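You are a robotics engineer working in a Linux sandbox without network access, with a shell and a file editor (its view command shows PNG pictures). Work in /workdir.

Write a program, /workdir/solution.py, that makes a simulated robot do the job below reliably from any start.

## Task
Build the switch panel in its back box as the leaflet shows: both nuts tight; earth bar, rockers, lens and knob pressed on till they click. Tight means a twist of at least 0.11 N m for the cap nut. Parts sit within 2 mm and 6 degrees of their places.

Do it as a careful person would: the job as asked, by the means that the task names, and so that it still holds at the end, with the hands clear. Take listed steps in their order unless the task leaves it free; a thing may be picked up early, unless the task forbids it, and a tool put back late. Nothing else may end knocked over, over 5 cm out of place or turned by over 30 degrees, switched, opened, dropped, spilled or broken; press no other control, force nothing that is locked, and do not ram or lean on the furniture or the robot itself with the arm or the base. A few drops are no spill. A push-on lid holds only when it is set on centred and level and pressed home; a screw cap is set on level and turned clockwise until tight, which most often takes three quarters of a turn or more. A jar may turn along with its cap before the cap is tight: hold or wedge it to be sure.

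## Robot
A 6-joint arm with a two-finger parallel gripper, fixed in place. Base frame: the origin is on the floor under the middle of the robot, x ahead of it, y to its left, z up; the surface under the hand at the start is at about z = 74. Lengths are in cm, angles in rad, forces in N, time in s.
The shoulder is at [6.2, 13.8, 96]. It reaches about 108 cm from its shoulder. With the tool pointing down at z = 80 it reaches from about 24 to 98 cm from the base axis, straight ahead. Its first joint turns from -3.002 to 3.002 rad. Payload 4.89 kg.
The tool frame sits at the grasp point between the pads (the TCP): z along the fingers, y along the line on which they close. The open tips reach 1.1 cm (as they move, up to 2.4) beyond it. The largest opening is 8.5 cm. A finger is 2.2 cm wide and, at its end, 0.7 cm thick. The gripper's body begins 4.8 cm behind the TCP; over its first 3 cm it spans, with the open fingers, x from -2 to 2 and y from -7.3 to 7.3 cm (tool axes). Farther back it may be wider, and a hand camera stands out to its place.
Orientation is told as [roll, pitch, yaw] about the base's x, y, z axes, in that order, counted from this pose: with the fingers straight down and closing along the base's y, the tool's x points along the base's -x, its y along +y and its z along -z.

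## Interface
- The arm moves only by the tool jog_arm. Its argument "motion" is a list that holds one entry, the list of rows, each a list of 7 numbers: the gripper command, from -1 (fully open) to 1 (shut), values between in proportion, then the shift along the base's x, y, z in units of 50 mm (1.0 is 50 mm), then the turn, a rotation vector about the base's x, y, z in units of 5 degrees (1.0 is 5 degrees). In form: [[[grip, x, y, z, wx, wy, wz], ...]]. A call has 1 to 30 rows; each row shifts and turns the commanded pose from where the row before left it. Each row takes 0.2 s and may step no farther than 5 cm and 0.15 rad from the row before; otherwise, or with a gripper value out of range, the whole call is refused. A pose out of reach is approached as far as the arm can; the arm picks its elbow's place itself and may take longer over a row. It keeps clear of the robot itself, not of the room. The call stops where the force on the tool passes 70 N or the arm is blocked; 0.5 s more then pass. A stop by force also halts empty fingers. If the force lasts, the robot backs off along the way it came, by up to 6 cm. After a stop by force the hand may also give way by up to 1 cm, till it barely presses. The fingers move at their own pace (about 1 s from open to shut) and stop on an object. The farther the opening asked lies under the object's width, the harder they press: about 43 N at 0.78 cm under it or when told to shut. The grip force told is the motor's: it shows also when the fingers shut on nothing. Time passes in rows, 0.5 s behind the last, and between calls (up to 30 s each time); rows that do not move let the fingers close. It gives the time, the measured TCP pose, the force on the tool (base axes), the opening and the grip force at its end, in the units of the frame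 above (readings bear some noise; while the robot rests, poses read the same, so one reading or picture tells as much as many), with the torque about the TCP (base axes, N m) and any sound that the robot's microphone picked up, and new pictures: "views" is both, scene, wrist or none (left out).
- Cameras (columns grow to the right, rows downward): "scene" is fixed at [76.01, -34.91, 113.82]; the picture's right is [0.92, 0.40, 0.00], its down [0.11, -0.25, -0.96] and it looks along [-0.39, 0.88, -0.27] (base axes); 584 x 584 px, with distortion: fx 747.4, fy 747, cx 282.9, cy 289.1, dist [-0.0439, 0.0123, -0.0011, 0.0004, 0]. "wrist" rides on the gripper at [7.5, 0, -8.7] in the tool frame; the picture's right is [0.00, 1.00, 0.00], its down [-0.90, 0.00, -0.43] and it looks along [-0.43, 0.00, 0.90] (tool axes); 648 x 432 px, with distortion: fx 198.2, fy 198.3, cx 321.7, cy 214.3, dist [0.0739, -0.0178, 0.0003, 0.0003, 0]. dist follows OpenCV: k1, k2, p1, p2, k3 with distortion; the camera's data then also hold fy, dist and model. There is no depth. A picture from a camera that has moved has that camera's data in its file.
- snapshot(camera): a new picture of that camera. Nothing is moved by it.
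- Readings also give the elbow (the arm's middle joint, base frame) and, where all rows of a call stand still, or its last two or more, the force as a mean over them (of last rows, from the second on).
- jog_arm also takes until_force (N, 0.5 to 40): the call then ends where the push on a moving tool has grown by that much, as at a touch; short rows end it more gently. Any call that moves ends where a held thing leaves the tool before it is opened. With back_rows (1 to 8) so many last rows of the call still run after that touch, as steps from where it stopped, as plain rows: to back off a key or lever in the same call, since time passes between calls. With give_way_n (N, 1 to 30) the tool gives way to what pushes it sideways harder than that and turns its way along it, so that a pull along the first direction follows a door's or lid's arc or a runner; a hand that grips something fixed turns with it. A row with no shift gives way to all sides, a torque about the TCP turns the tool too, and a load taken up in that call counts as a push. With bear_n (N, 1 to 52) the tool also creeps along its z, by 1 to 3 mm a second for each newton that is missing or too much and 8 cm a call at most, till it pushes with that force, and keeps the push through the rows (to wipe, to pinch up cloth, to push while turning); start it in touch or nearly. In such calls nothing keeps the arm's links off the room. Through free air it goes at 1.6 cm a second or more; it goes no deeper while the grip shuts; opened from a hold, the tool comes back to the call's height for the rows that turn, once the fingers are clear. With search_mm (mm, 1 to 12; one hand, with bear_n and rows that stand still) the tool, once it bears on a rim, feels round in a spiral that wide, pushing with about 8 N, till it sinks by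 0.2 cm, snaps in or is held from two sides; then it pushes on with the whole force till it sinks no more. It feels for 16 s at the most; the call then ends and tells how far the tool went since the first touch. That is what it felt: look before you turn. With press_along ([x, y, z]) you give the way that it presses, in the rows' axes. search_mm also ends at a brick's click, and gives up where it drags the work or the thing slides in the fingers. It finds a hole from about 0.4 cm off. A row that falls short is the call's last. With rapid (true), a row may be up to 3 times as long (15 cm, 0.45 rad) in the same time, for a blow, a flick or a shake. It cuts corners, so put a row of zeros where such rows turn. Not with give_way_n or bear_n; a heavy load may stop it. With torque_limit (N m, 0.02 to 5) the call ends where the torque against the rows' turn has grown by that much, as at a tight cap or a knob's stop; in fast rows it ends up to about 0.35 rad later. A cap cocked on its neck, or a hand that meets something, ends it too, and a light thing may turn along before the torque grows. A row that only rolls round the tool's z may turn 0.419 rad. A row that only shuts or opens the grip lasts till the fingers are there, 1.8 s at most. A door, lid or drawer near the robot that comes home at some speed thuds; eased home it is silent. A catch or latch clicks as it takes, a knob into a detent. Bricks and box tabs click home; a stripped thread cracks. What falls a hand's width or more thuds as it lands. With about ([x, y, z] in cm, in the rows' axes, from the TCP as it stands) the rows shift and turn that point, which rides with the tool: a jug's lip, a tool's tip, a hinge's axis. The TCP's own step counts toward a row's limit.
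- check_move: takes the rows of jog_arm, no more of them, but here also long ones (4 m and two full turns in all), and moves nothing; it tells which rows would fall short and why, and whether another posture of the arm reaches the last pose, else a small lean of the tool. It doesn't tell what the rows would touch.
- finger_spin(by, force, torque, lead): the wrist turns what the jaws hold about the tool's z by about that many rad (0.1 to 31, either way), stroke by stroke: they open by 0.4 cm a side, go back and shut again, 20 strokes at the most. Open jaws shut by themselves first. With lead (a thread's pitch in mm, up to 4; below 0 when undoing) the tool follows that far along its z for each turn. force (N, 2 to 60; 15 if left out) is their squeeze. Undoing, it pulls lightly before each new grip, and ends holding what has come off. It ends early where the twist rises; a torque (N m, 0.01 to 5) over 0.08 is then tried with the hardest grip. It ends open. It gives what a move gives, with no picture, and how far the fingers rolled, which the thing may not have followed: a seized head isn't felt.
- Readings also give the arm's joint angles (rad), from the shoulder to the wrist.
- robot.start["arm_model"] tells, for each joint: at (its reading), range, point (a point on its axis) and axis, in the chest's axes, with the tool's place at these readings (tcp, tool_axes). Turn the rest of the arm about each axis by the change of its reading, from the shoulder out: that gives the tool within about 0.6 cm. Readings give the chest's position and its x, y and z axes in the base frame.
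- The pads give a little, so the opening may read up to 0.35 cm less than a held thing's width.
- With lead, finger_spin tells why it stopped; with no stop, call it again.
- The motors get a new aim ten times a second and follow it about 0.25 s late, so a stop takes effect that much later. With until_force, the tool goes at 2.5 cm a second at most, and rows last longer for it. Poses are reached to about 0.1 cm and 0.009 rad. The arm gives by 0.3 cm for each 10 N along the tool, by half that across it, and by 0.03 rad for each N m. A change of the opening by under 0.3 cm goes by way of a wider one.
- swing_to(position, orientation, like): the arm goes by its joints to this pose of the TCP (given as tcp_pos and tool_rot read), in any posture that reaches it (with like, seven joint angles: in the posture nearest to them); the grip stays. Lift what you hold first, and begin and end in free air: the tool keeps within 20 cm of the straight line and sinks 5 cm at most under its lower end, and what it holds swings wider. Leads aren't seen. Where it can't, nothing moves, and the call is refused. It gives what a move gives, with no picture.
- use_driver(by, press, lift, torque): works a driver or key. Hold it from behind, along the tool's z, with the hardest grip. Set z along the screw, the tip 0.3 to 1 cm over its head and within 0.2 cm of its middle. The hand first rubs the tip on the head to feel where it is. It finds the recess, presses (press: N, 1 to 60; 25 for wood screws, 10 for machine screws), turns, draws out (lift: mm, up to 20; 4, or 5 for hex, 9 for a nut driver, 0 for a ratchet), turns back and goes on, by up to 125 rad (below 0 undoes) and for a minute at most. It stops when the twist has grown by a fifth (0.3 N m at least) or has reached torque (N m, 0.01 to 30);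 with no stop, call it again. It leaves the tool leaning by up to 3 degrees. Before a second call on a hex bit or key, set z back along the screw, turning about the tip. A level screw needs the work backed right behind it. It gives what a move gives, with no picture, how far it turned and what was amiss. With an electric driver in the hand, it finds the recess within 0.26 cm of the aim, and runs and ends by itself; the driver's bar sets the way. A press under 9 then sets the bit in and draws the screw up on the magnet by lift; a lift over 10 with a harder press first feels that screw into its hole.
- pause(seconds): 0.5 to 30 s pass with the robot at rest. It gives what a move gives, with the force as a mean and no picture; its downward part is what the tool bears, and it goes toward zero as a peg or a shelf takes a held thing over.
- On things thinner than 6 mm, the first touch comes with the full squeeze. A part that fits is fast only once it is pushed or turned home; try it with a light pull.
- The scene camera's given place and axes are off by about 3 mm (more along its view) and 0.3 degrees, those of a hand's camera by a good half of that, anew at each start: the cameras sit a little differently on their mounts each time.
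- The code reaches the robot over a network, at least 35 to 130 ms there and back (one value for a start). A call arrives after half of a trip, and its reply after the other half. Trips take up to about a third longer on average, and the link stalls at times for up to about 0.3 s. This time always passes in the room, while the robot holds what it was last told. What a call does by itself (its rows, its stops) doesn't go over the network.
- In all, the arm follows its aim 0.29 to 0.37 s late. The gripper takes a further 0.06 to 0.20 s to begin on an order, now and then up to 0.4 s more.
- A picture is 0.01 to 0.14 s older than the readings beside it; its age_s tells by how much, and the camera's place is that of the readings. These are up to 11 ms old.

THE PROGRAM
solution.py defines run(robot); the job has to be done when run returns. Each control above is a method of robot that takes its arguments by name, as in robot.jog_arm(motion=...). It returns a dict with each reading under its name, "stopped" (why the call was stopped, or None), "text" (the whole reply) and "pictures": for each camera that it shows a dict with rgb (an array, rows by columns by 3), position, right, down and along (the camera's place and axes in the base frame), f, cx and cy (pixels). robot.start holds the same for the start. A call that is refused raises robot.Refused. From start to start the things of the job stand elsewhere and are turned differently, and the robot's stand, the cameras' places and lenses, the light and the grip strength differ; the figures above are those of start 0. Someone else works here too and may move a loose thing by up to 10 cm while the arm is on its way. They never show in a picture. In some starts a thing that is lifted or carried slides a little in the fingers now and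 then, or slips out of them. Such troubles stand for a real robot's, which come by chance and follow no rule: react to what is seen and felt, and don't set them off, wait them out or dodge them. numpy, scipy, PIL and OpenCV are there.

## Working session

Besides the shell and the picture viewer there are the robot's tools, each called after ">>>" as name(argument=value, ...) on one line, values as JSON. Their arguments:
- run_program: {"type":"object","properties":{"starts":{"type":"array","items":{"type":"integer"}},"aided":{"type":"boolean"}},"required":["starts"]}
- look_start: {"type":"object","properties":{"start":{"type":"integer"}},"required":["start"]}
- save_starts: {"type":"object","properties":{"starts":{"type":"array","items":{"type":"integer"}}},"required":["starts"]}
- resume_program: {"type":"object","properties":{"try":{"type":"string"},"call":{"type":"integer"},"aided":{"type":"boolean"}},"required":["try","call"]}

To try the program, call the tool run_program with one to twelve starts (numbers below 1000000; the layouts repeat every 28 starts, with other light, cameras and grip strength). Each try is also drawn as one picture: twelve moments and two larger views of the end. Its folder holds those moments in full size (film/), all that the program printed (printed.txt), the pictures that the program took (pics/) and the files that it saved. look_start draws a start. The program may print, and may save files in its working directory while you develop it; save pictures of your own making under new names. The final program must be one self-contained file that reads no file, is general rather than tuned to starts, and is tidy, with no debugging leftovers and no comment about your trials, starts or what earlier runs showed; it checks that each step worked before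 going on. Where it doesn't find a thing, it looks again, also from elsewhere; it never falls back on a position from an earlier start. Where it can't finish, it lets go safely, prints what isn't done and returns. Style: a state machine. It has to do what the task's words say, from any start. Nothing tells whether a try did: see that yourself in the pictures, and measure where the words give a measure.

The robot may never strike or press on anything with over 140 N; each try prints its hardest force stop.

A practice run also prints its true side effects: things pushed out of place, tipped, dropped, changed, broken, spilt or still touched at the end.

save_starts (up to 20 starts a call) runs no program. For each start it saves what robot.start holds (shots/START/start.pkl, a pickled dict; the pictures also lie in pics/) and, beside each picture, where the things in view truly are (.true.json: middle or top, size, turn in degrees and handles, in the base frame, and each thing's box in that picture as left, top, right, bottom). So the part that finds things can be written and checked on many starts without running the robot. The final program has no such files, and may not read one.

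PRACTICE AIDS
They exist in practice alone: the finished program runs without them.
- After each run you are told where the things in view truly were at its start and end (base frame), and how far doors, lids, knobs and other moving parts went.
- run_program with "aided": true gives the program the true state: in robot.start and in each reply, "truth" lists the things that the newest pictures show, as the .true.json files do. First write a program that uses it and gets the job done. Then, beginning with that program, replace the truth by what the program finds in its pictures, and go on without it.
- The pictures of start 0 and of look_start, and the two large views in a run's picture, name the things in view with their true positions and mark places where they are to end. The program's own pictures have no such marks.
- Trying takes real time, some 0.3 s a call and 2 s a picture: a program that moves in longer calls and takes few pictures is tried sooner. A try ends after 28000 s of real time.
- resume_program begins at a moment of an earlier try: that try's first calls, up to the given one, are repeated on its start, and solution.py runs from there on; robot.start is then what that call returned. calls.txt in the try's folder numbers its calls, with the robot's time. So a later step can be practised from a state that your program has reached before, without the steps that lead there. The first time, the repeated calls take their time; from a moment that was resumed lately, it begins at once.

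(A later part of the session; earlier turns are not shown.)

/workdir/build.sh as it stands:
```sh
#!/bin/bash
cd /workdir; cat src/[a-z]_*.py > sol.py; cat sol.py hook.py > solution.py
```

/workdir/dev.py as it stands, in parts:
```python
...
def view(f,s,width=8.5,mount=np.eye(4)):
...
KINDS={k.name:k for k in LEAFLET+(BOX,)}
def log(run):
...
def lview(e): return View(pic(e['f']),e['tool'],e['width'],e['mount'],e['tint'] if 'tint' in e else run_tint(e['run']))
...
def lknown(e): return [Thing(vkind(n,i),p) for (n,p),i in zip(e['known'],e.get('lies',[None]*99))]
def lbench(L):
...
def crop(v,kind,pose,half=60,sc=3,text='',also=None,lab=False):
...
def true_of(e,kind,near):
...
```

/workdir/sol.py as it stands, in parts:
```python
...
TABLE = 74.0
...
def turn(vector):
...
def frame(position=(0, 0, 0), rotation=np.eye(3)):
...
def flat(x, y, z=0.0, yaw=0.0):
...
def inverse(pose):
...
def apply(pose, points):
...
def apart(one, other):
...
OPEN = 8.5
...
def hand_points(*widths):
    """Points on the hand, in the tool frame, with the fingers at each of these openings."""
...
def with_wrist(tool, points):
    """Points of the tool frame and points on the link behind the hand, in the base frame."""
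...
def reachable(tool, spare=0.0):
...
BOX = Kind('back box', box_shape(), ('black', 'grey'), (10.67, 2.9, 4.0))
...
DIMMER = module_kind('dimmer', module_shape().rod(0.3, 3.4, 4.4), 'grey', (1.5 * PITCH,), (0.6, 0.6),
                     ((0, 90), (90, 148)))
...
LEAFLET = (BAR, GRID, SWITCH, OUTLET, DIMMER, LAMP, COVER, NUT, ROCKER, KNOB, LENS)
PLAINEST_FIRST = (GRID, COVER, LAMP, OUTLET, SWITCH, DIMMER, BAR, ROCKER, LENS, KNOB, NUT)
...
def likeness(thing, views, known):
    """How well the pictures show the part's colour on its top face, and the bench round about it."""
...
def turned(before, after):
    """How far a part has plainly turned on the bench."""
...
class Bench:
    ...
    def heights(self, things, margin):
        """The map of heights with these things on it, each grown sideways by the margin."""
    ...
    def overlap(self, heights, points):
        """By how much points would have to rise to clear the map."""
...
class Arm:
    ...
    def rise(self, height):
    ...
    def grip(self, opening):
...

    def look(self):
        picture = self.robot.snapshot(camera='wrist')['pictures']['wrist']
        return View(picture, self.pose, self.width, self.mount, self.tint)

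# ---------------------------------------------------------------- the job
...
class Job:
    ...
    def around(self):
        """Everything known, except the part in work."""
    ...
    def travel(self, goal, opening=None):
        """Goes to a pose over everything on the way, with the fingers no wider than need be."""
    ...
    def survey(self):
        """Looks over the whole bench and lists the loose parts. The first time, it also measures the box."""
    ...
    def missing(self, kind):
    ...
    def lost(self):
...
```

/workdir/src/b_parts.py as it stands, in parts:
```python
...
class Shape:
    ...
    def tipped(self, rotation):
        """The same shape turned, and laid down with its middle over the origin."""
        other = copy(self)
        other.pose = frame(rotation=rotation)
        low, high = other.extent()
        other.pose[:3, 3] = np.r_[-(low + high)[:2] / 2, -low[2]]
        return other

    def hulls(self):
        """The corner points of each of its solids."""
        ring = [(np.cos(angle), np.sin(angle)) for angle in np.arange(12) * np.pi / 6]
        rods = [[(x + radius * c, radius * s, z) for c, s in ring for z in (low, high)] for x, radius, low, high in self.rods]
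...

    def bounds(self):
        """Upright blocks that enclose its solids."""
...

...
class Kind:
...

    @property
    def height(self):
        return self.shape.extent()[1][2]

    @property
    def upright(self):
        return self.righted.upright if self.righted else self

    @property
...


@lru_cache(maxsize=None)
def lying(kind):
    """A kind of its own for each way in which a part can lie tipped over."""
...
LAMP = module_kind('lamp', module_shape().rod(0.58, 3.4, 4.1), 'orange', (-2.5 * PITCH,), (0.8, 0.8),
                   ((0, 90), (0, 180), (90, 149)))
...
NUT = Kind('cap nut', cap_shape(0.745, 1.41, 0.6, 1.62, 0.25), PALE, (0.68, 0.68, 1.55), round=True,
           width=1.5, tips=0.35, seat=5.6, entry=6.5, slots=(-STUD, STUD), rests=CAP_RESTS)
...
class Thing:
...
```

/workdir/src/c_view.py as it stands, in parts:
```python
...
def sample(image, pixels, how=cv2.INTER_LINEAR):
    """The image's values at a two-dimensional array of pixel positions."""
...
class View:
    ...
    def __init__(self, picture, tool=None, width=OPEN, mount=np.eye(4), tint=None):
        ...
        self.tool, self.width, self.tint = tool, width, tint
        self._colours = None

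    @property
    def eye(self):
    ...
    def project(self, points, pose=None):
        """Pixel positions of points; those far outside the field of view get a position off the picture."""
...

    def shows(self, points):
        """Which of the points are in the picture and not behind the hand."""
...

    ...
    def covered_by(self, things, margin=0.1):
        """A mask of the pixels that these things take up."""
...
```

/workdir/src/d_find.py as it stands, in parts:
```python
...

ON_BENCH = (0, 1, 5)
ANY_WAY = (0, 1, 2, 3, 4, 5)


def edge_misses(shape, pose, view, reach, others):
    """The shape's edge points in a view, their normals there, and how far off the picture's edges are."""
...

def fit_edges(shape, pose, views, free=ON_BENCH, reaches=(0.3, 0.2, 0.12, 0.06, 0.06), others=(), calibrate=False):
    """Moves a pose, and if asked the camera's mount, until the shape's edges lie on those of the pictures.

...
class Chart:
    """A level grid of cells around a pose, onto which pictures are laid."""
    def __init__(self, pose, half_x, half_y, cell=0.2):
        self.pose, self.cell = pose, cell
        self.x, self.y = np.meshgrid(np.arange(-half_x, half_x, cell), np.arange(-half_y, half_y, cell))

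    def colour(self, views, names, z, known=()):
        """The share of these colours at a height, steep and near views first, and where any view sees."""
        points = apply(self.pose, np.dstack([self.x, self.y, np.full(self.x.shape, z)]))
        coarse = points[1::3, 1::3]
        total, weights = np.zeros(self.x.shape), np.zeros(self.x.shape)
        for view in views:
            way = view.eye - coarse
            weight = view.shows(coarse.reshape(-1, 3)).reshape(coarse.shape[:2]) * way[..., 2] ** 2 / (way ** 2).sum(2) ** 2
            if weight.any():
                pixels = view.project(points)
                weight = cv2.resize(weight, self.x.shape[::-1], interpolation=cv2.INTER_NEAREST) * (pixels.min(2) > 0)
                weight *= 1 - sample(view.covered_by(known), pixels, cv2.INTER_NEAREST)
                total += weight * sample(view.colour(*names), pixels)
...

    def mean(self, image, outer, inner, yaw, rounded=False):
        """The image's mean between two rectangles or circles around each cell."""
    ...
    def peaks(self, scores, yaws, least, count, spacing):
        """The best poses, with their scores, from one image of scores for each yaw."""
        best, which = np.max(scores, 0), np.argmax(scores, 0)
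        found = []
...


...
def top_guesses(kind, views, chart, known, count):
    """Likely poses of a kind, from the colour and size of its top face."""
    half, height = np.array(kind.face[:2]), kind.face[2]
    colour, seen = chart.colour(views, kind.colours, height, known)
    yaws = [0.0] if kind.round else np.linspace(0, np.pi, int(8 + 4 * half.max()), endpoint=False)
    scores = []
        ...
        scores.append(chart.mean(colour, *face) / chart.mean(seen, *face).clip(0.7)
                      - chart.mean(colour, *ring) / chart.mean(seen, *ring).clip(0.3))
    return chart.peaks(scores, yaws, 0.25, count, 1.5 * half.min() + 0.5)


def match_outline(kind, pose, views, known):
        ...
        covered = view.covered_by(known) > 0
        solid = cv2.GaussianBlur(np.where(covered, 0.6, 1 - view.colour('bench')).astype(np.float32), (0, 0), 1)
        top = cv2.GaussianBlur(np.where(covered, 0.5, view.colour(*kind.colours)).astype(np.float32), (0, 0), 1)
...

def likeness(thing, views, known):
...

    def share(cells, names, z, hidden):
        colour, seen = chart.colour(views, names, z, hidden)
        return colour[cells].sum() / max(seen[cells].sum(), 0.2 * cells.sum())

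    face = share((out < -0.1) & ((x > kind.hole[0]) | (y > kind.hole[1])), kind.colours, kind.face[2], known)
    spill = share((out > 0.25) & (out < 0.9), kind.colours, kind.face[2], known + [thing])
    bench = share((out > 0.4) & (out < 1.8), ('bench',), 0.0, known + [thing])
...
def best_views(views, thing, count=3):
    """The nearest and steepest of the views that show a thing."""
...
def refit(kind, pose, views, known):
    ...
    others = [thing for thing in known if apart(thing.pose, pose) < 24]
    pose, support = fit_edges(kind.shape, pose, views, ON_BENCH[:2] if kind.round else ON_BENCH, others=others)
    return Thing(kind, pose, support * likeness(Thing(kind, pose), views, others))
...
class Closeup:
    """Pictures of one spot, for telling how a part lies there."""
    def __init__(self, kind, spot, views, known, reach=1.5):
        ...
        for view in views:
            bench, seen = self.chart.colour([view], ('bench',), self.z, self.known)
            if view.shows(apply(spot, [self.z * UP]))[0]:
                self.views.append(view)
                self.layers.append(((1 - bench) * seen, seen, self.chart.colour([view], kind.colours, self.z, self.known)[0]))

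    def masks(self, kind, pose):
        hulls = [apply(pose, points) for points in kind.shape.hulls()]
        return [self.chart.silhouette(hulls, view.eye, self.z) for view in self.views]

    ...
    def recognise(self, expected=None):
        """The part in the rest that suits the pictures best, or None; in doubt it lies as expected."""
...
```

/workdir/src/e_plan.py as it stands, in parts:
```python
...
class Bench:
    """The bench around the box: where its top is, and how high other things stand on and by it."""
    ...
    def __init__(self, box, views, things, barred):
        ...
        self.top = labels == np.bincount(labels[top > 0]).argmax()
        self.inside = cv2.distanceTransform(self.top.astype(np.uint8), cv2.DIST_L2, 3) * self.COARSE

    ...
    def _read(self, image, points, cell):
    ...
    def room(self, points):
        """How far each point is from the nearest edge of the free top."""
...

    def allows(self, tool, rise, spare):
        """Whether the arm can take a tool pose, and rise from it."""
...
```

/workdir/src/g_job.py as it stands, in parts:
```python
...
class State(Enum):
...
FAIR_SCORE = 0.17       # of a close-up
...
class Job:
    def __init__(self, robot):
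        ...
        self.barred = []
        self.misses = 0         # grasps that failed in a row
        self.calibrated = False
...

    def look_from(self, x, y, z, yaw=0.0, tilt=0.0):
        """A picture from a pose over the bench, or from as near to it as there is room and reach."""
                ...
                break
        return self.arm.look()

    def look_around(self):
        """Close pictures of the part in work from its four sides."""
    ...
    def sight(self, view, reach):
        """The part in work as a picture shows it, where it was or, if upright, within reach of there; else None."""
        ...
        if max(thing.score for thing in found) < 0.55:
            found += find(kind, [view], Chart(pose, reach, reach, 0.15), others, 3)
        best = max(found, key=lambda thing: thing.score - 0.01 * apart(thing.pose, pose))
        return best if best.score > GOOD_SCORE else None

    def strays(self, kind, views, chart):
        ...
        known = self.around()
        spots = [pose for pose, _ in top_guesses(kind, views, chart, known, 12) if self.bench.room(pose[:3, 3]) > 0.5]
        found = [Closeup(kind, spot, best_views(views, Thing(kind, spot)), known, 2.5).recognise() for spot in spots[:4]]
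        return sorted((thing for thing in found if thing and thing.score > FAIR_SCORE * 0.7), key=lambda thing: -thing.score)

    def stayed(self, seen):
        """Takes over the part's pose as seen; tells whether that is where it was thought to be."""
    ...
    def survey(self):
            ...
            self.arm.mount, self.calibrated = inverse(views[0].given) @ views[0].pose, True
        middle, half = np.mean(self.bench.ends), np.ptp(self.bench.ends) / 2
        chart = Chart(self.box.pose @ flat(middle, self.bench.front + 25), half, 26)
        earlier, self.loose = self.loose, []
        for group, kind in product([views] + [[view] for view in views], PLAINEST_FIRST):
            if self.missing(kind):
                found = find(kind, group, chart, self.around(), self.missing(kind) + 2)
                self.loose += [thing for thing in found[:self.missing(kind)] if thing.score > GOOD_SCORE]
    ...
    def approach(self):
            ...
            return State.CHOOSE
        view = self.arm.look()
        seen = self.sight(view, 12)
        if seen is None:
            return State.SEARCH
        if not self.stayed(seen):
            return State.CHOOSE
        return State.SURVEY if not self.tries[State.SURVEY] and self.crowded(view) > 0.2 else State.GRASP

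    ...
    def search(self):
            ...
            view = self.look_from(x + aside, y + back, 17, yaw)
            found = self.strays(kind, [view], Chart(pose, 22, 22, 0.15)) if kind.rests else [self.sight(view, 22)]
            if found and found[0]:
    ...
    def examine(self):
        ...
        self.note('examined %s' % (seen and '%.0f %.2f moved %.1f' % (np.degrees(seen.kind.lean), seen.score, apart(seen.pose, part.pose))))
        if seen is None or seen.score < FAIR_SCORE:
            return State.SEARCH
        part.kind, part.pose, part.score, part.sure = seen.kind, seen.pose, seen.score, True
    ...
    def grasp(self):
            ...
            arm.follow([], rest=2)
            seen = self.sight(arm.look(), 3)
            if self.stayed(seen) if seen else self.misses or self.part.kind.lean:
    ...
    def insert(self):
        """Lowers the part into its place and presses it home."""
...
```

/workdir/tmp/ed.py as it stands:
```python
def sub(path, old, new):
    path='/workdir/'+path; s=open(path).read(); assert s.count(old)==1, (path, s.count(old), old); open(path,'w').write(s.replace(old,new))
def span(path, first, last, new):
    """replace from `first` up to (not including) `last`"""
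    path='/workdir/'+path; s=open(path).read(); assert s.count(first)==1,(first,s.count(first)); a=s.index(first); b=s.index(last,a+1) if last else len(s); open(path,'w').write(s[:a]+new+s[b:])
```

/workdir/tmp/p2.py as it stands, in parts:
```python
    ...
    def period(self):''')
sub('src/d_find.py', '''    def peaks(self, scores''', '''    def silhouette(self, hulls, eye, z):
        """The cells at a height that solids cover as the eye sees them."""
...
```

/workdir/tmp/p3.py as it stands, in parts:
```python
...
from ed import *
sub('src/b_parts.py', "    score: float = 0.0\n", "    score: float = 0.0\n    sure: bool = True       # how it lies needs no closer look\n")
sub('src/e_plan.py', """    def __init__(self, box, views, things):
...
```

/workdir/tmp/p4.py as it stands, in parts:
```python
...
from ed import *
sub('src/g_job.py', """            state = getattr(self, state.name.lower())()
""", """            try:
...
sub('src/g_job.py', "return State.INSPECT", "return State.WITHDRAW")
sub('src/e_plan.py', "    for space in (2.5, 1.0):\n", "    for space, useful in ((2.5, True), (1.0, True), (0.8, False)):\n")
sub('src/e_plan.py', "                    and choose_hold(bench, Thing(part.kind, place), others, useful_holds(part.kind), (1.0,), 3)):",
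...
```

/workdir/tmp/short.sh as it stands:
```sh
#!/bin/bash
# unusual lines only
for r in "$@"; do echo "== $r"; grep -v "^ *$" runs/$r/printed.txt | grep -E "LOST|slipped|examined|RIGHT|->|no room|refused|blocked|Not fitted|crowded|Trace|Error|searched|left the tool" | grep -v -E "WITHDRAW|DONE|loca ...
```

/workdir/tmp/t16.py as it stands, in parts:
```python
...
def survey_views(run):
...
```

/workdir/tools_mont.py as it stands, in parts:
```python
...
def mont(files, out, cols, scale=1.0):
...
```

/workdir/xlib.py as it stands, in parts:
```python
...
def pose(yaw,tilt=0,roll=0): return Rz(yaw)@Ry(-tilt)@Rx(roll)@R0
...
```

```bash
cd /workdir; cat > tmp/p5.py <<'EOF'
import sys; sys.path.insert(0,'tmp')
from ed import *
sub('src/c_view.py', "        self._colours = None\n\n    @property", "        self.beyond = np.zeros(self.image.shape[:2], bool)      # where the background is not the bench's top\n        self._colours = None\n\n    @property")
sub('src/c_view.py', '''    def shows(self, points):''', '''    def ground(self):
        """For each pixel, the point that it looks at in the plane of the bench's top."""
        size = self.image.shape[1::-1]
        pixels = np.dstack(np.meshgrid(*[np.arange(1.5, count, 4) for count in size]))
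        rays = cv2.undistortPoints(((pixels - self.centre) / self.focal).reshape(-1, 1, 2), np.eye(3), self.distortion)
        rays = np.c_[rays[:, 0], np.ones(len(rays))] @ self.pose[:3, :3].T
        points = self.eye + rays * (TABLE - self.eye[2]) / rays[:, 2:].clip(None, -0.01)
        return cv2.resize(points.reshape(*pixels.shape[:2], 3), size)

    def shows(self, points):''')
sub('src/d_find.py', '''        self.x, self.y = np.meshgrid(np.arange(-half_x, half_x, cell), np.arange(-half_y, half_y, cell))

    def colour(self, views, names, z, known=()):
        """The share of these colours at a height, steep and near views first, and where any view sees."""
        points = apply(self.pose, np.dstack([self.x, self.y, np.full(self.x.shape, z)]))
''', '''        self.x, self.y = np.meshgrid(np.arange(-half_x, half_x, cell), np.arange(-half_y, half_y, cell))
        self.allowed = True     # the cells in which things are sought

    def points(self, z):
        return apply(self.pose, np.dstack([self.x, self.y, np.full(self.x.shape, z)]))

    def colour(self, views, names, z, known=(), bare=False):
        """The share of these colours at a height, steep and near views first, and where any view sees.

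        Known things are left out and, with bare, so is all that is not seen against the bench's top.
        """
        points = self.points(z)
''')
sub('src/d_find.py', "sample(view.covered_by(known), pixels, cv2.INTER_NEAREST)", "sample(view.covered_by(known) | (view.beyond & bare), pixels, cv2.INTER_NEAREST)")
sub('src/d_find.py', "best, which = np.max(scores, 0), np.argmax(scores, 0)", "best, which = np.max(scores, 0) * self.allowed, np.argmax(scores, 0)")
sub('src/d_find.py', "    colour, seen = chart.colour(views, kind.colours, height, known)\n    yaws", "    (colour, seen), (spill, free) = (chart.colour(views, kind.colours, height, known, bare) for bare in (False, True))\n    yaws")
sub('src/d_find.py', "- chart.mean(colour, *ring) / chart.mean(seen, *ring).clip(0.3))", "- chart.mean(spill, *ring) / chart.mean(free, *ring).clip(0.3))")
sub('src/d_find.py', "np.where(covered, 0.6, 1 - view.colour('bench'))", "np.where(covered | view.beyond, 0.6, 1 - view.colour('bench'))")
sub('src/d_find.py', '''    def share(cells, names, z, hidden):
        colour, seen = chart.colour(views, names, z, hidden)
''', '''    def share(cells, names, z, hidden, bare=True):
        colour, seen = chart.colour(views, names, z, hidden, bare)
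''')
sub('src/d_find.py', "kind.colours, kind.face[2], known)\n    spill", "kind.colours, kind.face[2], known, False)\n    spill")
sub('src/d_find.py', "            bench, seen = self.chart.colour([view], ('bench',), self.z, self.known)\n", "            bench, seen = self.chart.colour([view], ('bench',), self.z, self.known, True)\n")
sub('src/d_find.py', "self.chart.colour([view], kind.colours, self.z, self.known)[0]))", "self.chart.colour([view], kind.colours, self.z)[0] * seen))")
sub('src/d_find.py', '''        hulls = [apply(pose, points) for points in kind.shape.hulls()]
''', '''        lowest = 0.8 * kind.height if self.kind is NUT else 0.0     # a nut's sides mirror the bench
        hulls = [apply(pose, np.maximum(points, (-np.inf, -np.inf, lowest))) for points in kind.shape.hulls()]
''')
sub('src/e_plan.py', '''        self.inside = cv2''', '''        whole = cv2.morphologyEx(self.top.astype(np.uint8), cv2.MORPH_CLOSE, np.ones((25, 25)))
        self.whole = cv2.blur(whole.astype(np.float32), (5, 5))     # with what stands on it, fading at its edges
        self.inside = cv2''')
sub('src/e_plan.py', '''    def allows(self''', '''    def chart(self, *extent):
        """A chart for seeking things on the bench alone."""
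        chart = Chart(*extent)
        chart.allowed = self._read(self.whole, chart.points(0), self.COARSE) > 0.1
        return chart

    def mark(self, view):
        view.beyond = self._read(self.whole, view.ground(), self.COARSE) < 0.7
        return view

    def allows(self''')
s=open('/workdir/src/g_job.py').read()
s=s.replace("        return self.arm.look()\n\n    def look_around","        return self.look()\n\n    def look_around").replace("        view = self.arm.look()\n        seen","        view = self.look()\n        seen").replace("self.sight(arm.look(), 3)","self.sight(self.look(), 3)")
s=s.replace("    def look_from(self","    def look(self):\n        return self.bench.mark(self.arm.look())\n\n    def look_from(self")
s=s.replace("Chart(pose, reach, reach, 0.15)","self.bench.chart(pose, reach, reach, 0.15)").replace("Chart(pose, 22, 22, 0.15)","self.bench.chart(pose, 22, 22, 0.15)")
open('/workdir/src/g_job.py','w').write(s)
sub('src/g_job.py', '''        middle, half = np.mean(self.bench.ends), np.ptp(self.bench.ends) / 2
        chart = Chart(self.box.pose @ flat(middle, self.bench.front + 25), half, 26)
''', '''        bench = Bench(self.box.pose, views, [self.box], self.barred)
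        views = [bench.mark(view) for view in views]
        chart = bench.chart(self.box.pose @ flat(np.mean(bench.ends), bench.front + 24), np.ptp(bench.ends) / 2, 28)
''')
sub('src/g_job.py', '''        spots = [pose for pose, _ in top_guesses(kind, views, chart, known, 12) if self.bench.room(pose[:3, 3]) > 0.5]
        found = [Closeup(kind, spot, best_views(views, Thing(kind, spot)), known, 2.5).recognise() for spot in spots[:4]]
''', '''        found = [Closeup(kind, spot, best_views(views, Thing(kind, spot)), known, 2.5).recognise()
                 for spot, _ in top_guesses(kind, views, chart, known, 4)]
''')
sub('src/g_job.py', '''        best = max(found, key=lambda thing: thing.score - 0.01 * apart(thing.pose, pose))
''', '''        there, support = fit_edges(kind.shape, pose, [view], kind.freedom, others=others)
        found.append(Thing(kind, there, min(support, 0.7) - 0.28))      # its edges alone, where the colours fail
        best = max(found, key=lambda thing: thing.score - 0.01 * apart(thing.pose, pose))
''')
sub('src/b_parts.py', '''    @property
    def upright(self):''', '''    @property
    def freedom(self):
        """Which of the shifts and turns can be seen of it on the bench."""
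        return (0, 1) if self.round else (0, 1, 5)

    @property
    def upright(self):''')
s=open('/workdir/src/d_find.py').read()
s=s.replace("ON_BENCH[:2] if kind.round else ON_BENCH","kind.freedom").replace("ON_BENCH = (0, 1, 5)\nANY_WAY = (0, 1, 2, 3, 4, 5)\n\n\n","").replace("free=ON_BENCH","free=(0, 1, 5)").replace("kind.freedom,\n                                  (0.25","kind.freedom, (0.25")
open('/workdir/src/d_find.py','w').write(s)
sub('src/g_job.py', '''        if seen is None:
            return State.SEARCH
        if not self.stayed(seen):
''', '''        if seen is None:
            self.misses += 1
            return State.GRASP if self.misses % 3 == 2 else State.SEARCH
        if not self.stayed(seen):
''')
sub('src/g_job.py', "        if seen is None or seen.score < FAIR_SCORE:\n", "        if seen is None or seen.score < FAIR_SCORE * 0.8 ** (self.tries[State.SEARCH] - 1):\n")
sub('src/g_job.py', "# grasps that failed in a row", "# looks and grasps that failed in a row")
EOF
python3 tmp/p5.py; ./build.sh; cat >> dev.py <<'EOF'
ON_BENCH=(0,1,5)
_B={}
def mview(e):
    if e['run'] not in _B: _B[e['run']]=lbench(log(e['run']))
    return _B[e['run']].mark(lview(e))
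EOF
cat tmp/t17.py; sed -n 1,30p tmp/t16.py
```

```text
import sys; sys.path.insert(0,'.'); sys.path.insert(0,'tmp')
from t16 import *
for run in sys.argv[1:]:
    L,V,p,T=survey_views(run); V=V[:6]+V[-1:]; t0=time.time()
    known=[Thing(BOX,p)]; b=Bench(p,V[-1:],known); chart=Chart(p@flat(np.mean(b.ends),b.front+25),np.ptp(b.ends)/2,26); line='%s: '%run[-2:]
    for kind in PLAINEST_FIRST:
        n=len(kind.slots); f=find(kind,V,chart,known,n+3); known+=[t for t in f[:n] if t.score>.3]; line+=kind.name[:4]+' '
        for k,t in enumerate(f[:n+1]):
            g=min((x for x in T if x.kind is kind),key=lambda x:apart(x.pose,t.pose)); d=apart(g.pose,t.pose); a=0 if kind.round else abs(np.degrees(wrap(heading(g.pose)-heading(t.pose),np.pi)))
            if k<n: line+='%.2f%s '%(t.score,'' if d<.35 and a<4 else ' !!(%.1f,%.0f)'%(d,a))
            else: line+='[%.2f] '%t.score
    print(line,'%.0fs'%(time.time()-t0),b.ends,b.front,flush=True)
import sys; sys.path.insert(0,'.')
from dev import *
def survey_views(run):
    L=log(run); S=[e for e in L if e['state']=='survey'][:10]; m=L[-1]['mount']; V=[lview(e) for e in S+L[:1]]
    for v in V: v.pose=v.given@m
    T=[]
    for e in S[::-1]:
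        for t in (e['truth'] or []):
            if t['name'] in NAMES and not any(np.hypot(*(np.array(t['centre'][:2])-o['centre'][:2]))<.5 for o in T): T.append(t)
    return L,V,L[-1]['box'],things(T)
if __name__=='__main__':
    o=[]
    for run in sys.argv[1:]:
        L,V,box,T=survey_views(run); o+=[(255*(bgr(v)/255.)**.7).astype(np.uint8) for v in V[:6]]
        e=next(e for e in L if e['state']=='approach'); K=lknown(e)+[Thing(KINDS[e['part'][0]],e['part'][1])]
        print(run,'false:',[(k.kind.name,apply(inverse(box),k.pose[:3,3])[:2].round(1)) for k in K if k.kind is not BOX and min([apart(k.pose,t.pose) for t in T if t.kind is k.kind]+[9])>.7])
        print('missed:',[(t.kind.name,apply(inverse(box),t.pose[:3,3])[:2].round(1)) for t in T if min([apart(k.pose,t.pose) for k in K if t.kind is k.kind]+[9])>.7],len(T))
    mont(o[:12],'tmp/m.png',3,1)
```

```bash
cd /workdir; cat > tmp/s2.py <<'EOF'
import sys; sys.path.insert(0,'.'); sys.path.insert(0,'tmp')
from t16 import *
from multiprocessing import Pool
cv2.setNumThreads(1)
class J(Job):
    def __init__(s,box,V):
        s.steps=[(k,x) for k in LEAFLET for x in k.slots]; s.box=Thing(BOX,box); s.loose=[]; s.fitted=[]; s.tries=Counter({State.SURVEY:1}); s.barred=[]; s.calibrated=True; s.V=iter(V)
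    def look_from(s,*a,**k): return next(s.V)
FALSE=[]
_find=sol.find
def spy(kind,views,chart,known,count):
    f=_find(kind,views,chart,known,count); FALSE.append((kind,len(views),f)); return f
sol.find=spy
def one(run):
    L,V,p,T=survey_views(run); t0=time.time(); FALSE.clear(); j=J(p,V[:6]); j.survey(); line=run+': '
    for t in j.loose:
        g=min((x for x in T if x.kind is t.kind.upright),key=lambda x:apart(x.pose,t.pose)); d=apart(g.pose,t.pose); a=abs(np.degrees(turned(g,t)))
        if d>.35 or a>4 or t.score<.45 or not t.sure: line+='%s %.2f%s%s; '%(t.kind.name[:4],t.score,'' if d<.35 and a<4 else ' !!(%.1f,%.0f)'%(d,a),'' if t.sure else ' unsure')
    line+=' missing %s'%[k.name for k in LEAFLET if j.missing(k)] if len(j.loose)<16 else ''
    fs=[(t.score,k.name,apply(inverse(p),t.pose[:3,3])[:2].round(0)) for k,n,f in FALSE for t in f if min(apart(x.pose,t.pose) for x in T if x.kind is k)>.8]
    return line+' false %s %.0fs'%(['%s %.2f %s'%(n,s,q) for s,n,q in fs if s>.22],time.time()-t0)
if __name__=='__main__':
    runs=sys.argv[1:] or sorted(r.split('/')[1] for r in glob.glob('runs/01[128]_*'))
    with Pool(2) as P:
        for l in P.imap(one,runs): print(l,flush=True)
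EOF
time python3 tmp/s2.py
```

```text
< truncated: earlier output is in /tmp/bash_jobs.1000/bd00e184a9b9/stdout >
.]', 'grid 0.30 [ 11. -13.]', 'cover 0.30 [58. 27.]', 'cover 0.24 [-12.  17.]', 'switch 0.34 [ 1. 17.]', 'dimmer 0.31 [54. 30.]', 'dimmer 0.28 [-43.  30.]', 'earth bar 0.23 [53.  4.]', 'rocker 0.43 [10. 17.]', 'rocker 0.43 [-8. 18.]', 'rocker 0.41 [-5. 17.]', 'rocker 0.41 [-17.  17.]', 'rocker 0.33 [-6. 17.]', 'knob 0.33 [-2. 17.]', 'knob 0.23 [13. 17.]', 'cap nut 0.47 [13. 16.]', 'cap nut 0.44 [-16.  16.]', 'cap nut 0.42 [-15.  16.]', 'earth bar 0.33 [34. 11.]', 'earth bar 0.31 [32. 10.]'] 70s
012_start40: rock 0.45 !!(33.5,70); rock 0.39 !!(26.6,20); rock 0.37 !!(22.0,13); knob 0.41 !!(33.3,0); cap  0.41 !!(20.5,0); cap  0.38 !!(6.6,0); dimm 0.36 !!(20.8,61);  false ['grid 0.29 [ 12. -11.]', 'grid 0.28 [  2. -12.]', 'cover 0.33 [58. 26.]', 'cover 0.24 [ 9. 17.]', 'switch 0.39 [57. 31.]', 'switch 0.35 [ 1. 17.]', 'rocker 0.45 [-2. 17.]', 'rocker 0.39 [ 7. 17.]', 'rocker 0.37 [13. 17.]', 'rocker 0.33 [10. 17.]', 'knob 0.41 [ 4. 16.]', 'cap nut 0.41 [-7. 16.]', 'cap nut 0.38 [15. 16.]', 'dimmer 0.36 [-38.  12.]'] 70s
012_start41: outl 0.37; swit 0.35 !!(34.5,1); rock 0.35 !!(27.9,58); rock 0.34 !!(26.8,11); rock 0.31 !!(28.4,48); cap  0.48 !!(43.2,0); dimm 0.36 !!(15.1,55); knob 0.36 !!(6.0,0); cap  0.54 !!(19.9,0);  false ['grid 0.27 [  1. -11.]', 'grid 0.26 [ -9. -10.]', 'cover 0.28 [58. 27.]', 'switch 0.35 [ 3. 18.]', 'switch 0.31 [58. 31.]', 'rocker 0.35 [ 9. 17.]', 'rocker 0.34 [58. 17.]', 'rocker 0.31 [60. 18.]', 'rocker 0.26 [63. 17.]', 'cap nut 0.48 [62. 16.]', 'cap nut 0.25 [-15.  17.]', 'knob 0.25 [-45.  -9.]', 'cap nut 0.28 [-44. -21.]', 'cap nut 0.25 [-44.  -9.]', 'cap nut 0.25 [-42. -11.]', 'dimmer 0.36 [-11.  17.]', 'dimmer 0.28 [55. 17.]', 'knob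 0.36 [21. 20.]', 'knob 0.35 [21. 22.]', 'cap nut 0.54 [22. 17.]', 'cap nut 0.43 [63. 16.]', 'cap nut 0.30 [61. 17.]'] 77s
012_start44: lamp 0.47 !!(2.1,1); rock 0.40 !!(30.8,81); rock 0.39 !!(39.2,12); rock 0.38 !!(25.3,22); cap  0.51 !!(13.8,0); dimm 0.33 !!(31.9,42);  false ['grid 0.30 [ 15. -13.]', 'grid 0.29 [  4. -12.]', 'cover 0.26 [10. 17.]', 'lamp 0.47 [-14.  -8.]', 'outlet 0.26 [56. 23.]', 'outlet 0.24 [56. 20.]', 'outlet 0.24 [52. 30.]', 'switch 0.38 [ 1. 16.]', 'rocker 0.40 [ 7. 16.]', 'rocker 0.39 [-5. 17.]', 'rocker 0.38 [15. 16.]', 'rocker 0.35 [10. 16.]', 'knob 0.27 [10. 16.]', 'cap nut 0.51 [ 5. 15.]', 'cap nut 0.27 [11. 16.]', 'cap nut 0.24 [18. 14.]', 'knob 0.53 [-44. -21.]', 'knob 0.31 [-45. -10.]', 'cap nut 0.46 [-43. -21.]', 'cap nut 0.23 [-44.  -9.]', 'dimmer 0.33 [-11.  17.]', 'dimmer 0.23 [21. 30.]'] 77s
012_start45: swit 0.43 !!(27.5,67); rock 0.49 !!(32.3,90); rock 0.43 !!(44.2,89); rock 0.39 !!(36.3,21); knob 0.40 !!(33.4,0); cap  0.45 !!(34.2,0); cap  0.42 !!(26.1,0); outl 0.33 !!(96.0,23); dimm 0.30 !!(39.0,6);  false ['grid 0.31 [  9. -14.]', 'grid 0.31 [ -1. -13.]', 'outlet 0.26 [55. 21.]', 'outlet 0.24 [55. 25.]', 'switch 0.43 [ 2. 15.]', 'switch 0.38 [57. 31.]', 'earth bar 0.24 [53.  4.]', 'rocker 0.49 [-3. 16.]', 'rocker 0.43 [-16.  16.]', 'rocker 0.39 [-8. 16.]', 'rocker 0.34 [-44.  25.]', 'knob 0.40 [-12.  16.]', 'knob 0.35 [-1. 16.]', 'cap nut 0.45 [-10.  14.]', 'cap nut 0.42 [-1. 14.]', 'cap nut 0.38 [-6. 14.]', 'outlet 0.33 [64. 13.]', 'outlet 0.30 [58. 15.]', 'dimmer 0.30 [-38.  17.]', 'dimmer 0.30 [-12.  16.]'] 75s
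012_start49: dimm 0.40 !!(75.8,87); rock 0.48 !!(32.9,68); rock 0.38 !!(39.2,85); rock 0.37 !!(30.0,37); knob 0.33 !!(17.7,0); cap  0.49 !!(43.9,0); cap  0.46 !!(35.4,0); grid 0.30 !!(9.9,1);  false ['grid 0.25 [  8. -17.]', 'cover 0.28 [58. 26.]', 'switch 0.40 [-0. 17.]', 'switch 0.29 [57. 30.]', 'dimmer 0.40 [55. 30.]', 'rocker 0.48 [ 4. 18.]', 'rocker 0.38 [59. 17.]', 'rocker 0.37 [10. 18.]', 'rocker 0.35 [ 8. 18.]', 'rocker 0.34 [64. 18.]', 'knob 0.33 [ 7. 17.]', 'knob 0.26 [12. 18.]', 'cap nut 0.49 [61. 16.]', 'cap nut 0.46 [-9. 16.]', 'cap nut 0.41 [-11.  16.]', 'cap nut 0.33 [12. 18.]', 'grid 0.27 [  8. -17.]', 'grid 0.23 [-10. -18.]', 'grid 0.24 [  8. -17.]', 'grid 0.30 [ -9. -18.]', 'grid 0.26 [  8. -17.]'] 79s
Still running in the background as job /tmp/bash_jobs.1000/bd00e184a9b9 (pid 6117).
```

```bash
cd /workdir; kill -- -6117; cat > tmp/p6.py <<'EOF'
import sys; sys.path.insert(0,'tmp')
from ed import *
sub('src/c_view.py', "        self.beyond = np.zeros(self.image.shape[:2], bool)      # where the background is not the bench's top\n",
 "        # Where the background is the floor, and where it is anything but the bench's top.\n        self.floor = self.beyond = np.zeros(self.image.shape[:2], np.uint8)\n")
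sub('src/d_find.py', "(view.beyond & bare)", "(view.floor & bare)")
sub('src/d_find.py', "so is all that is not seen against the bench's top.", "so is all that is seen against the floor.")
sub('src/d_find.py', "np.where(covered | view.beyond, 0.6,", "np.where(covered | view.floor, 0.6,")
sub('src/d_find.py', "            bench, seen = self.chart.colour([view], ('bench',), self.z, self.known, True)\n", """            bench, seen = self.chart.colour([view], ('bench',), self.z, self.known)
            seen *= 1 - sample(view.beyond, view.project(self.chart.points(self.z)))
""")
sub('src/e_plan.py', """        view.beyond = self._read(self.whole, view.ground(), self.COARSE) < 0.7
""", """        ground = view.ground()
        view.floor = np.uint8(apply(self.back, ground)[..., 1] < self.front + 0.3)
        view.beyond = np.uint8(self._read(self.whole, ground, self.COARSE) < 0.7)
""")
EOF
python3 tmp/p6.py; ./build.sh; sed -i "s/if s>.22\]/if s>.25][:4]/" tmp/s2.py; time python3 tmp/s2.py 018_start58 018_start70 018_start59 012_start41 012_start44 011_start46 | cut -c1-300
```

```text
018_start58: lamp 0.38; dimm 0.46 unsure;  false ['grid 0.26 [ -3. -13.]', 'rocker 0.30 [52. -7.]'] 84s
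018_start70:  false ['grid 0.31 [  1. -12.]', 'grid 0.29 [ 12. -11.]'] 69s
018_start59:  false ['grid 0.28 [-21. -13.]'] 71s
012_start41: outl 0.37; cap  0.43;  false ['grid 0.27 [  1. -11.]', 'grid 0.26 [ -9. -10.]'] 66s
012_start44: lamp 0.47 !!(2.1,1);  false ['grid 0.30 [ 15. -13.]', 'grid 0.29 [  4. -12.]', 'lamp 0.47 [-14.  -8.]'] 62s
011_start46:  false ['grid 0.27 [  3. -10.]'] 67s
real	3m39.015s
user	6m47.382s
sys	0m1.395s
```

```bash
cd /workdir; cat > tmp/p7.py <<'EOF'
import sys; sys.path.insert(0,'tmp')
from ed import *
sub('src/b_parts.py', "    def hulls(self):", "    @lru_cache(maxsize=None)\n    def hulls(self):")
sub('src/b_parts.py', "    def bounds(self):", "    @lru_cache(maxsize=None)\n    def bounds(self):")
span('src/b_parts.py', "        other = copy(self)", "    @lru_cache(maxsize=None)\n    def hulls", '''        points = np.vstack(self.hulls()) @ rotation.T
        low, high = points.min(0), points.max(0)
        other = copy(self)
        other.pose = frame(np.r_[-(low + high)[:2] / 2, -low[2]], rotation)
        return other

''')
EOF
python3 tmp/p7.py; ./build.sh; python3 - <<'EOF' 2>&1 | cut -c1-160
import sys; sys.path.insert(0,'tmp'); sys.argv=['x']
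from s2 import *
import cProfile,pstats
pr=cProfile.Profile(); pr.enable(); print(one('012_start44')); pr.disable(); pstats.Stats(pr).sort_stats('cumtime').print_stats(16)
L,V,p,T=survey_views('012_start44')
for k,n,f in FALSE:
    if k is LAMP: print([(round(t.score,2),apply(inverse(p),t.pose[:3,3]).round(1)) for t in f],[apply(inverse(p),t.pose[:3,3]).round(1) for t in T if t.kind is LAMP])
print([(e['n'],[t['centre'] for t in e['truth'] if 'lamp m' in t['name']]) for e in L[:12]])
EOF
```

```text
012_start44: lamp 0.47 !!(2.1,1);  false ['grid 0.30 [ 15. -13.]', 'grid 0.29 [  4. -12.]', 'lamp 0.47 [-14.  -8.]'] 69s
         2933529 function calls (2933505 primitive calls) in 69.764 seconds

   Ordered by: cumulative time
   List reduced from 440 to 16 due to restriction <16>

   ncalls  tottime  percall  cumtime  percall filename:lineno(function)
        1    0.003    0.003   69.764   69.764 /workdir/tmp/s2.py:14(one)
        1    0.001    0.001   69.025   69.025 /workdir/sol.py:1350(survey)
       11    0.000    0.000   67.098    6.100 /workdir/tmp/s2.py:11(spy)
       11    0.003    0.000   67.098    6.100 /workdir/sol.py:788(find)
       11    0.134    0.012   34.417    3.129 /workdir/sol.py:717(top_guesses)
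      316    0.785    0.002   29.351    0.093 /workdir/sol.py:652(colour)
       94    0.005    0.000   22.172    0.236 /workdir/sol.py:781(refit)
      796    0.190    0.000   17.745    0.022 /workdir/sol.py:671(mean)
    49943   10.658    0.000   17.196    0.000 /workdir/sol.py:482(project)
      796   17.154    0.022   17.154    0.022 {filter2D}
       33    0.000    0.000   15.706    0.476 /workdir/sol.py:720(<genexpr>)
     2413    0.375    0.000   14.637    0.006 /workdir/sol.py:503(shows)
     5813    4.606    0.001   13.958    0.002 /workdir/sol.py:80(crosses)
       94    0.020    0.000   12.170    0.129 /workdir/sol.py:757(likeness)
      282    0.018    0.000   12.117    0.043 /workdir/sol.py:764(share)
   177993   10.976    0.000   10.976    0.000 {method 'reduce' of 'numpy.ufunc' objects}


[(np.float64(0.47), array([-14.1,  -8.1,   0. ])), (np.float64(0.09), array([42.2, -5.7,  0. ])), (np.float64(0.07), array([39.5, -7.7,  0. ]))] [array([-16. , 
[(3, [[15.8, 71.0, 76.1]]), (5, [[15.8, 71.0, 76.1]]), (7, [[15.8, 71.0, 76.1]]), (9, [[15.8, 71.0, 76.1]]), (11, [[15.8, 71.0, 76.1]]), (13, [[15.8, 71.0, 76.1
```

```bash
cd /workdir; cat > tmp/p8.py <<'EOF'
import sys; sys.path.insert(0,'tmp')
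from ed import *
sub('src/d_find.py', "    (colour, seen), (spill, free) = (chart.colour(views, kind.colours, height, known, bare) for bare in (False, True))\n    yaws", "    colour, seen = chart.colour(views, kind.colours, height, known)\n    yaws")
sub('src/d_find.py', "- chart.mean(spill, *ring) / chart.mean(free, *ring).clip(0.3))", "- chart.mean(colour, *ring) / chart.mean(seen, *ring).clip(0.3))")
sub('src/d_find.py', "return chart.peaks(scores, yaws, 0.25, count,", "return chart.peaks(scores, yaws, 0.2, count,")
sub('src/g_job.py', "self.missing(kind) + 2)", "self.missing(kind) + 3)")
EOF
python3 tmp/p8.py; ./build.sh; cat > tmp/s3.py <<'EOF'
import sys; sys.path.insert(0,'.'); sys.path.insert(0,'tmp')
from dev import *
from multiprocessing import Pool
cv2.setNumThreads(1)
def one(run):
    L=log(run); out=[]; E=[e for e in L if e['state']=='examine']
    for i in range(0,min(len(E),32),4):
        G=E[i:i+4]; e=G[-1]; k=KINDS[e['part'][0]]; t=true_of(e,k,e['part'][1][:3,3]); d=np.linalg.norm((t['centre']-e['part'][1][:3,3])[:2])
        r=Closeup(k,e['part'][1],[mview(x) for x in G],lknown(e),2.0).recognise()
        out.append('%s %.0f %.2f d%.1f%s'%(k.name[:4],np.degrees(r.kind.lean),r.score,np.linalg.norm((t['centre']-r.pose[:3,3])[:2]),' (away %.0f)'%d if d>2.5 else ''))
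    return run+' '+'; '.join(out)
if __name__=='__main__':
    with Pool(2) as P:
        for l in P.imap(one,sys.argv[1:]): print(l,flush=True)
EOF
time python3 tmp/s2.py 018_start58 018_start70 | cut -c1-300; python3 tmp/s3.py 018_start{59,70,35,44,55,61}
```

```text
018_start58: lamp 0.38; dimm 0.46 unsure;  false ['grid 0.26 [ -3. -13.]', 'rocker 0.30 [52. -7.]'] 92s
018_start70:  false ['grid 0.31 [  1. -12.]', 'grid 0.29 [ 12. -11.]', 'lens 0.32 [42.  4.]'] 71s
018_start59 swit 0 0.55 d0.1; cap  0 0.30 d0.1; cap  0 0.30 d0.1; cap  0 0.25 d0.1; cap  0 0.28 d0.1; cap  0 0.29 d0.1; cap  0 0.34 d0.1; cap  0 0.32 d0.1
018_start70 lamp 0 0.47 d0.1; lamp 0 0.51 d0.1; lamp 0 0.45 d0.1; lamp 0 0.50 d0.1; lamp 0 0.46 d0.1; lamp 0 0.46 d0.1; lamp 0 0.44 d0.1; lamp 0 0.50 d0.1
018_start35 dimm 103 0.00 d4.9 (away 7); dimm 0 0.58 d0.0
018_start44 lamp 0 0.65 d0.0; rock 0 0.71 d0.1
018_start55 swit 0 0.67 d0.0; dimm 0 0.62 d0.0
018_start61 swit 83 0.00 d11.1 (away 9); swit 0 0.59 d0.0; outl 0 0.64 d0.1
real	1m33.518s
user	2m20.932s
sys	0m0.937s
```

```bash
cd /workdir; python3 - <<'EOF' 2>&1 | cut -c1-260
import sys; sys.path.insert(0,'tmp'); sys.argv=['x']
from s2 import *
L,V,p,T=survey_views('018_start58'); V=V[:6]; B=inverse(p)
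b=Bench(p,V,[Thing(BOX,p)],[]); [b.mark(v) for v in V]
o=[]
for k in (DIMMER,LAMP):
    t=[t for t in T if t.kind is k][0]; known=[x for x in T if x is not t and PLAINEST_FIRST.index(x.kind)<PLAINEST_FIRST.index(k)]+[Thing(BOX,p)]
    ch=b.chart(p@flat(np.mean(b.ends),b.front+24),np.ptp(b.ends)/2,28)
    print(k.name,apply(B,t.pose[:3,3]).round(1),[(apply(B,g[:3,3])[:2].round(0).tolist(),round(s,2)) for g,s in top_guesses(k,V,ch,known,6)])
    near=best_views(V,t); q,s=fit_edges(k.shape,t.pose,near,others=known); print(s,likeness(Thing(k,q),near,known))
    for v in near: o+= [crop(v,k,t.pose,35,3),crop(v,k,t.pose,35,3,lab=True)]
mont(o,'tmp/m.png',6,1)
EOF
```

```text
dimmer [-12.4  -8.8   0. ] [([-12.0, -9.0], 0.64), ([-40.0, 23.0], 0.49), ([-43.0, 6.0], 0.48), ([-43.0, 4.0], 0.48), ([-43.0, -5.0], 0.48), ([-22.0, 29.0], 0.47)]
0.6756756756756757 0.861053
lamp [-21.5 -11.2   0. ] [([39.0, -9.0], 0.5), ([-21.0, -13.0], 0.45), ([41.0, -6.0], 0.43), ([37.0, -9.0], 0.33), ([-23.0, -13.0], 0.27), ([43.0, -5.0], 0.25)]
0.7712177121771218 0.56384134
```

View /workdir/tmp/m.png

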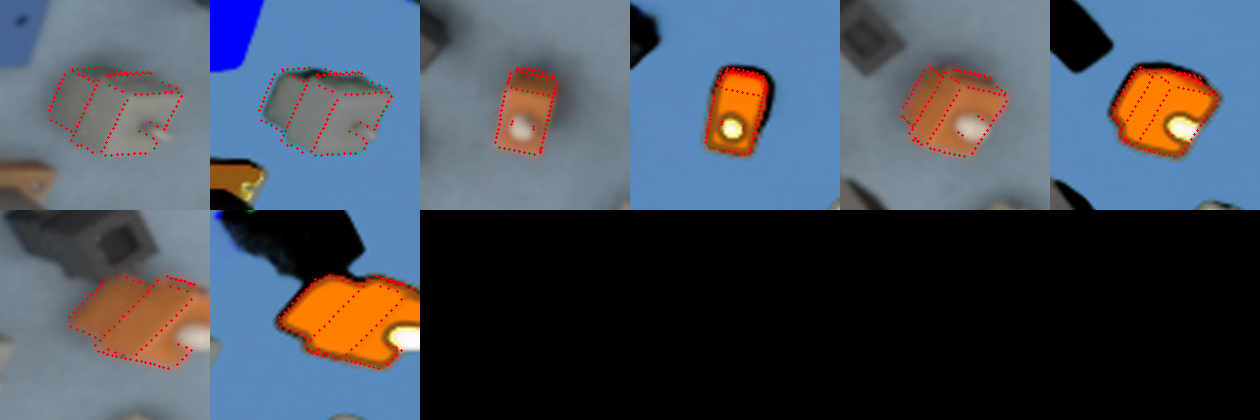

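```bash
cd /workdir; cp sol.py tmp/sol_s2.py; (python3 tmp/s2.py > tmp/s2.out 2>&1 &); grep -v "^ *$" runs/012_start55/printed.txt | cut -c1-170 | head -40; grep -H -B3 -A3 "left the tool" runs/01[0-7]_start*/printed.txt | grep -E "left the tool|LOST" | cut -c1-170
```

```text
  [3] locate -> SURVEY
box [49.84 68.2  74.  ] -44.98 mount [0.1  0.06 0.38] [-0.1 -0.   0.1] [('gri', 0.91), ('cov', 0.98), ('lam', 0.77), ('out', 0.76), ('swi', 0.82), ('swi', 0.81), ('swi', 
  [23] survey -> CHOOSE
[23] t56 earth bar @[34.5 -9.1] fit 2.9
   held 0.03 0.16 left 4.43 off [-0.05 -0.1 ] F[0.2, 0.0, 0.1]
  [33] carry -> PARK
[37] t121 earth bar @[  4.2 -15.7] fit 2.9
   [47] stopped in row 8: the held thing left the tool F[-1.1, 0.6, 0.3] w0.00 []
   LOST at [  4.2 -15.6   5. ] from [  4.2 -15.7   0. ]
The earth bar slipped out of the fingers.
  [48] carry -> SEARCH
  [50] search -> CHOOSE
[50] t148 earth bar @[  4.2 -17. ] fit 2.9
   held -0.00 0.18 left 4.40 off [ 0.04 -0.14] F[-0.3, -0.4, -0.2]
  [61] carry -> PARK
[65] t191 earth bar @[  4.3 -15.7] fit 2.9
   held -0.05 0.24 left 4.39 off [-0.15  0.05] F[0.7, 0.1, -0.3]
  [79] carry -> PARK
[83] t236 earth bar @[  4.1 -15.5] fit 2.1
   held -0.05 0.45 left 4.46 off [0.16 0.08] F[-0.2, 0.7, -0.4]
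   over left 4.43 off [ 0.05 -0.  ] F[0.1, 0.0, -0.6]
   [99] stopped in row 11: the held thing left the tool F[0.3, -0.1, -1.0] w0.00 []
   touch left 1.90 off [0.03 0.08] F[0.3, -0.1, -1.0]
   pressed left 1.23 off [0.03 0.1 ] F[0.1, -1.5, 10.7]
   searched left 0.76 off [0.65 0.05] F[-0.5, -3.3, 8.6]
   LOST at [0.6 0.  1.6] from [  4.  -15.6   0. ]
The earth bar slipped out of the fingers.
  [102] insert -> SEARCH
  [108] search -> SURVEY
box [49.84 68.2  74.  ] -44.98 mount [0.1  0.06 0.38] [-0.1 -0.   0.1] [('gri', 0.9), ('cov', 0.98), ('lam', 0.76), ('out', 0.77), ('swi', 0.79), ('swi', 0.78), ('swi', 0
  [120] survey -> CHOOSE
There is no room to take the earth bar.
  [120] choose -> SURVEY
box [49.84 68.2  74.  ] -44.98 mount [0.1  0.06 0.38] [-0.1 -0.   0.1] [('gri', 0.89), ('cov', 0.97), ('lam', 0.73), ('out', 0.76), ('swi', 0.84), ('swi', 0.81), ('swi', 
  [132] survey -> CHOOSE
There is no room to take the earth bar.
  [132] choose -> SURVEY
box [49.84 68.2  74.  ] -44.98 mount [0.1  0.06 0.38] [-0.1 -0.   0.1] [('gri', 0.94), ('cov', 0.98), ('lam', 0.73), ('out', 0.75), ('swi', 0.83), ('swi', 0.83), ('swi', 
  [144] survey -> CHOOSE
[144] t460 earth bar @[53.3  4.2] MOVE w7.2 tilt 0.00 8.0
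runs/011_start46/printed.txt:   [119] stopped in row 16: the held thing left the tool; the commanded pose is now the measured one F[0.1, -0.4, 2.2] w0.00 []
runs/012_start35/printed.txt:   [72] stopped in row 10: the held thing left the tool F[1.7, 0.0, 0.0] w0.00 []
runs/012_start35/printed.txt-   LOST at [-26.  -13.3   5.6] from [-26.6 -13.6   0. ]
runs/012_start35/printed.txt:   [133] stopped in row 8: the held thing left the tool F[0.3, 1.0, -0.6] w0.00 []
runs/012_start35/printed.txt-   LOST at [-23.6   0.6   4.7] from [-23.6   0.8   0. ]
runs/012_start44/printed.txt:   [69] stopped in row 17: the held thing left the tool F[0.4, 0.5, 0.0] w0.02 []
runs/012_start44/printed.txt-   LOST at [-15.5  -1.7   6.5] from [-30.   -4.2   0. ]
runs/012_start55/printed.txt:   [47] stopped in row 8: the held thing left the tool F[-1.1, 0.6, 0.3] w0.00 []
runs/012_start55/printed.txt-   LOST at [  4.2 -15.6   5. ] from [  4.2 -15.7   0. ]
runs/012_start55/printed.txt:   [99] stopped in row 11: the held thing left the tool F[0.3, -0.1, -1.0] w0.00 []
runs/016_start35/printed.txt:end stopped in row 9: the held thing left the tool; the commanded pose is now the measured one w 3.85 F 0.5 tcp [25.  74.1 84. ] dimmer modul
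runs/017_start46/printed.txt:   [313] RIGHT w4.44 tilt -0.86 got 4.36   [321] stopped in row 9: the held thing left the tool F[-0.7, 0.3, -0.4] w0.00 []
runs/017_start46/printed.txt-   LOST at [25.8  8.1  6.5] from [25.8  8.2  1.3]
runs/017_start56/printed.txt:   [47] MOVE w7.20 tilt 0.00 got 7.20   [57] stopped in row 3: the held thing left the tool F[-0.9, 0.1, -0.4] w0.00 []
runs/017_start56/printed.txt-   LOST at [33.1  7.8  5.4] from [31.6  6.3  0. ]
runs/017_start59/printed.txt:   [198] RIGHT w2.52 tilt 0.55 got 2.49   [209] stopped in row 10: the held thing left the tool F[1.1, 0.2, 1.1] w0.00 []
runs/017_start59/printed.txt-   LOST at [-31.4 -11.7   6.6] from [-31.4 -11.7   1.4]
runs/017_start59/printed.txt:   [233] RIGHT w1.49 tilt 0.71 got 1.41   [245] stopped in row 11: the held thing left the tool F[-0.8, 0.0, 1.0] w0.00 []
runs/017_start59/printed.txt-   LOST at [-6.6 -9.6  6.2] from [-6.5 -9.7  0.7]
```

```bash
cd /workdir; cat > tmp/dropper.py <<'EOF'

class Trial(Dev):
    todo = None
    def carry(s):
        if s.todo is None:
            s.rng = np.random.default_rng(int(s.overview.image.sum())); w = np.array([3, .3, .7, .7, .7, 1.5, 1.5, 1.5, .3, 1.5, 1.5, 1, 1, 1, 2.5, 2.5])
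            s.todo = list(s.rng.choice(16, 5, replace=False, p=w / w.sum()))
        step = 16 - len(s.steps)
        if step in s.todo:
            s.todo.remove(step); arm = s.arm; arm.rise(5.0)
            for _ in range(6):
                a = s.rng.uniform(0, 2 * np.pi); size = s.rng.uniform(.6, 1.1) if s.part.kind.rests else .15
                axis = arm.aim[:3, 1] * s.rng.choice((-1, 1)) + .4 * np.array([np.cos(a), np.sin(a), 0]); axis /= np.linalg.norm(axis)
                goal = frame(arm.aim[:3, 3], turn(axis * size) @ arm.aim[:3, :3])
                if reachable(goal, 1) and s.bench.overlap(s.bench.heights(s.around(), 1.0), with_wrist(goal, hand_points(OPEN))) < -.5 and s.travel(goal): break
            print('DROP', s.part.kind.name); arm.grip(s.hold.width + 2.5)
            return s.lost()
        return super().carry()
EOF
cat sol.py hook.py tmp/dropper.py > solution.py; sed -i 's/LOST|slipped|/DROP|LOST|/' tmp/short.sh; python3 -c "import solution"
```

```text
(no output)
```

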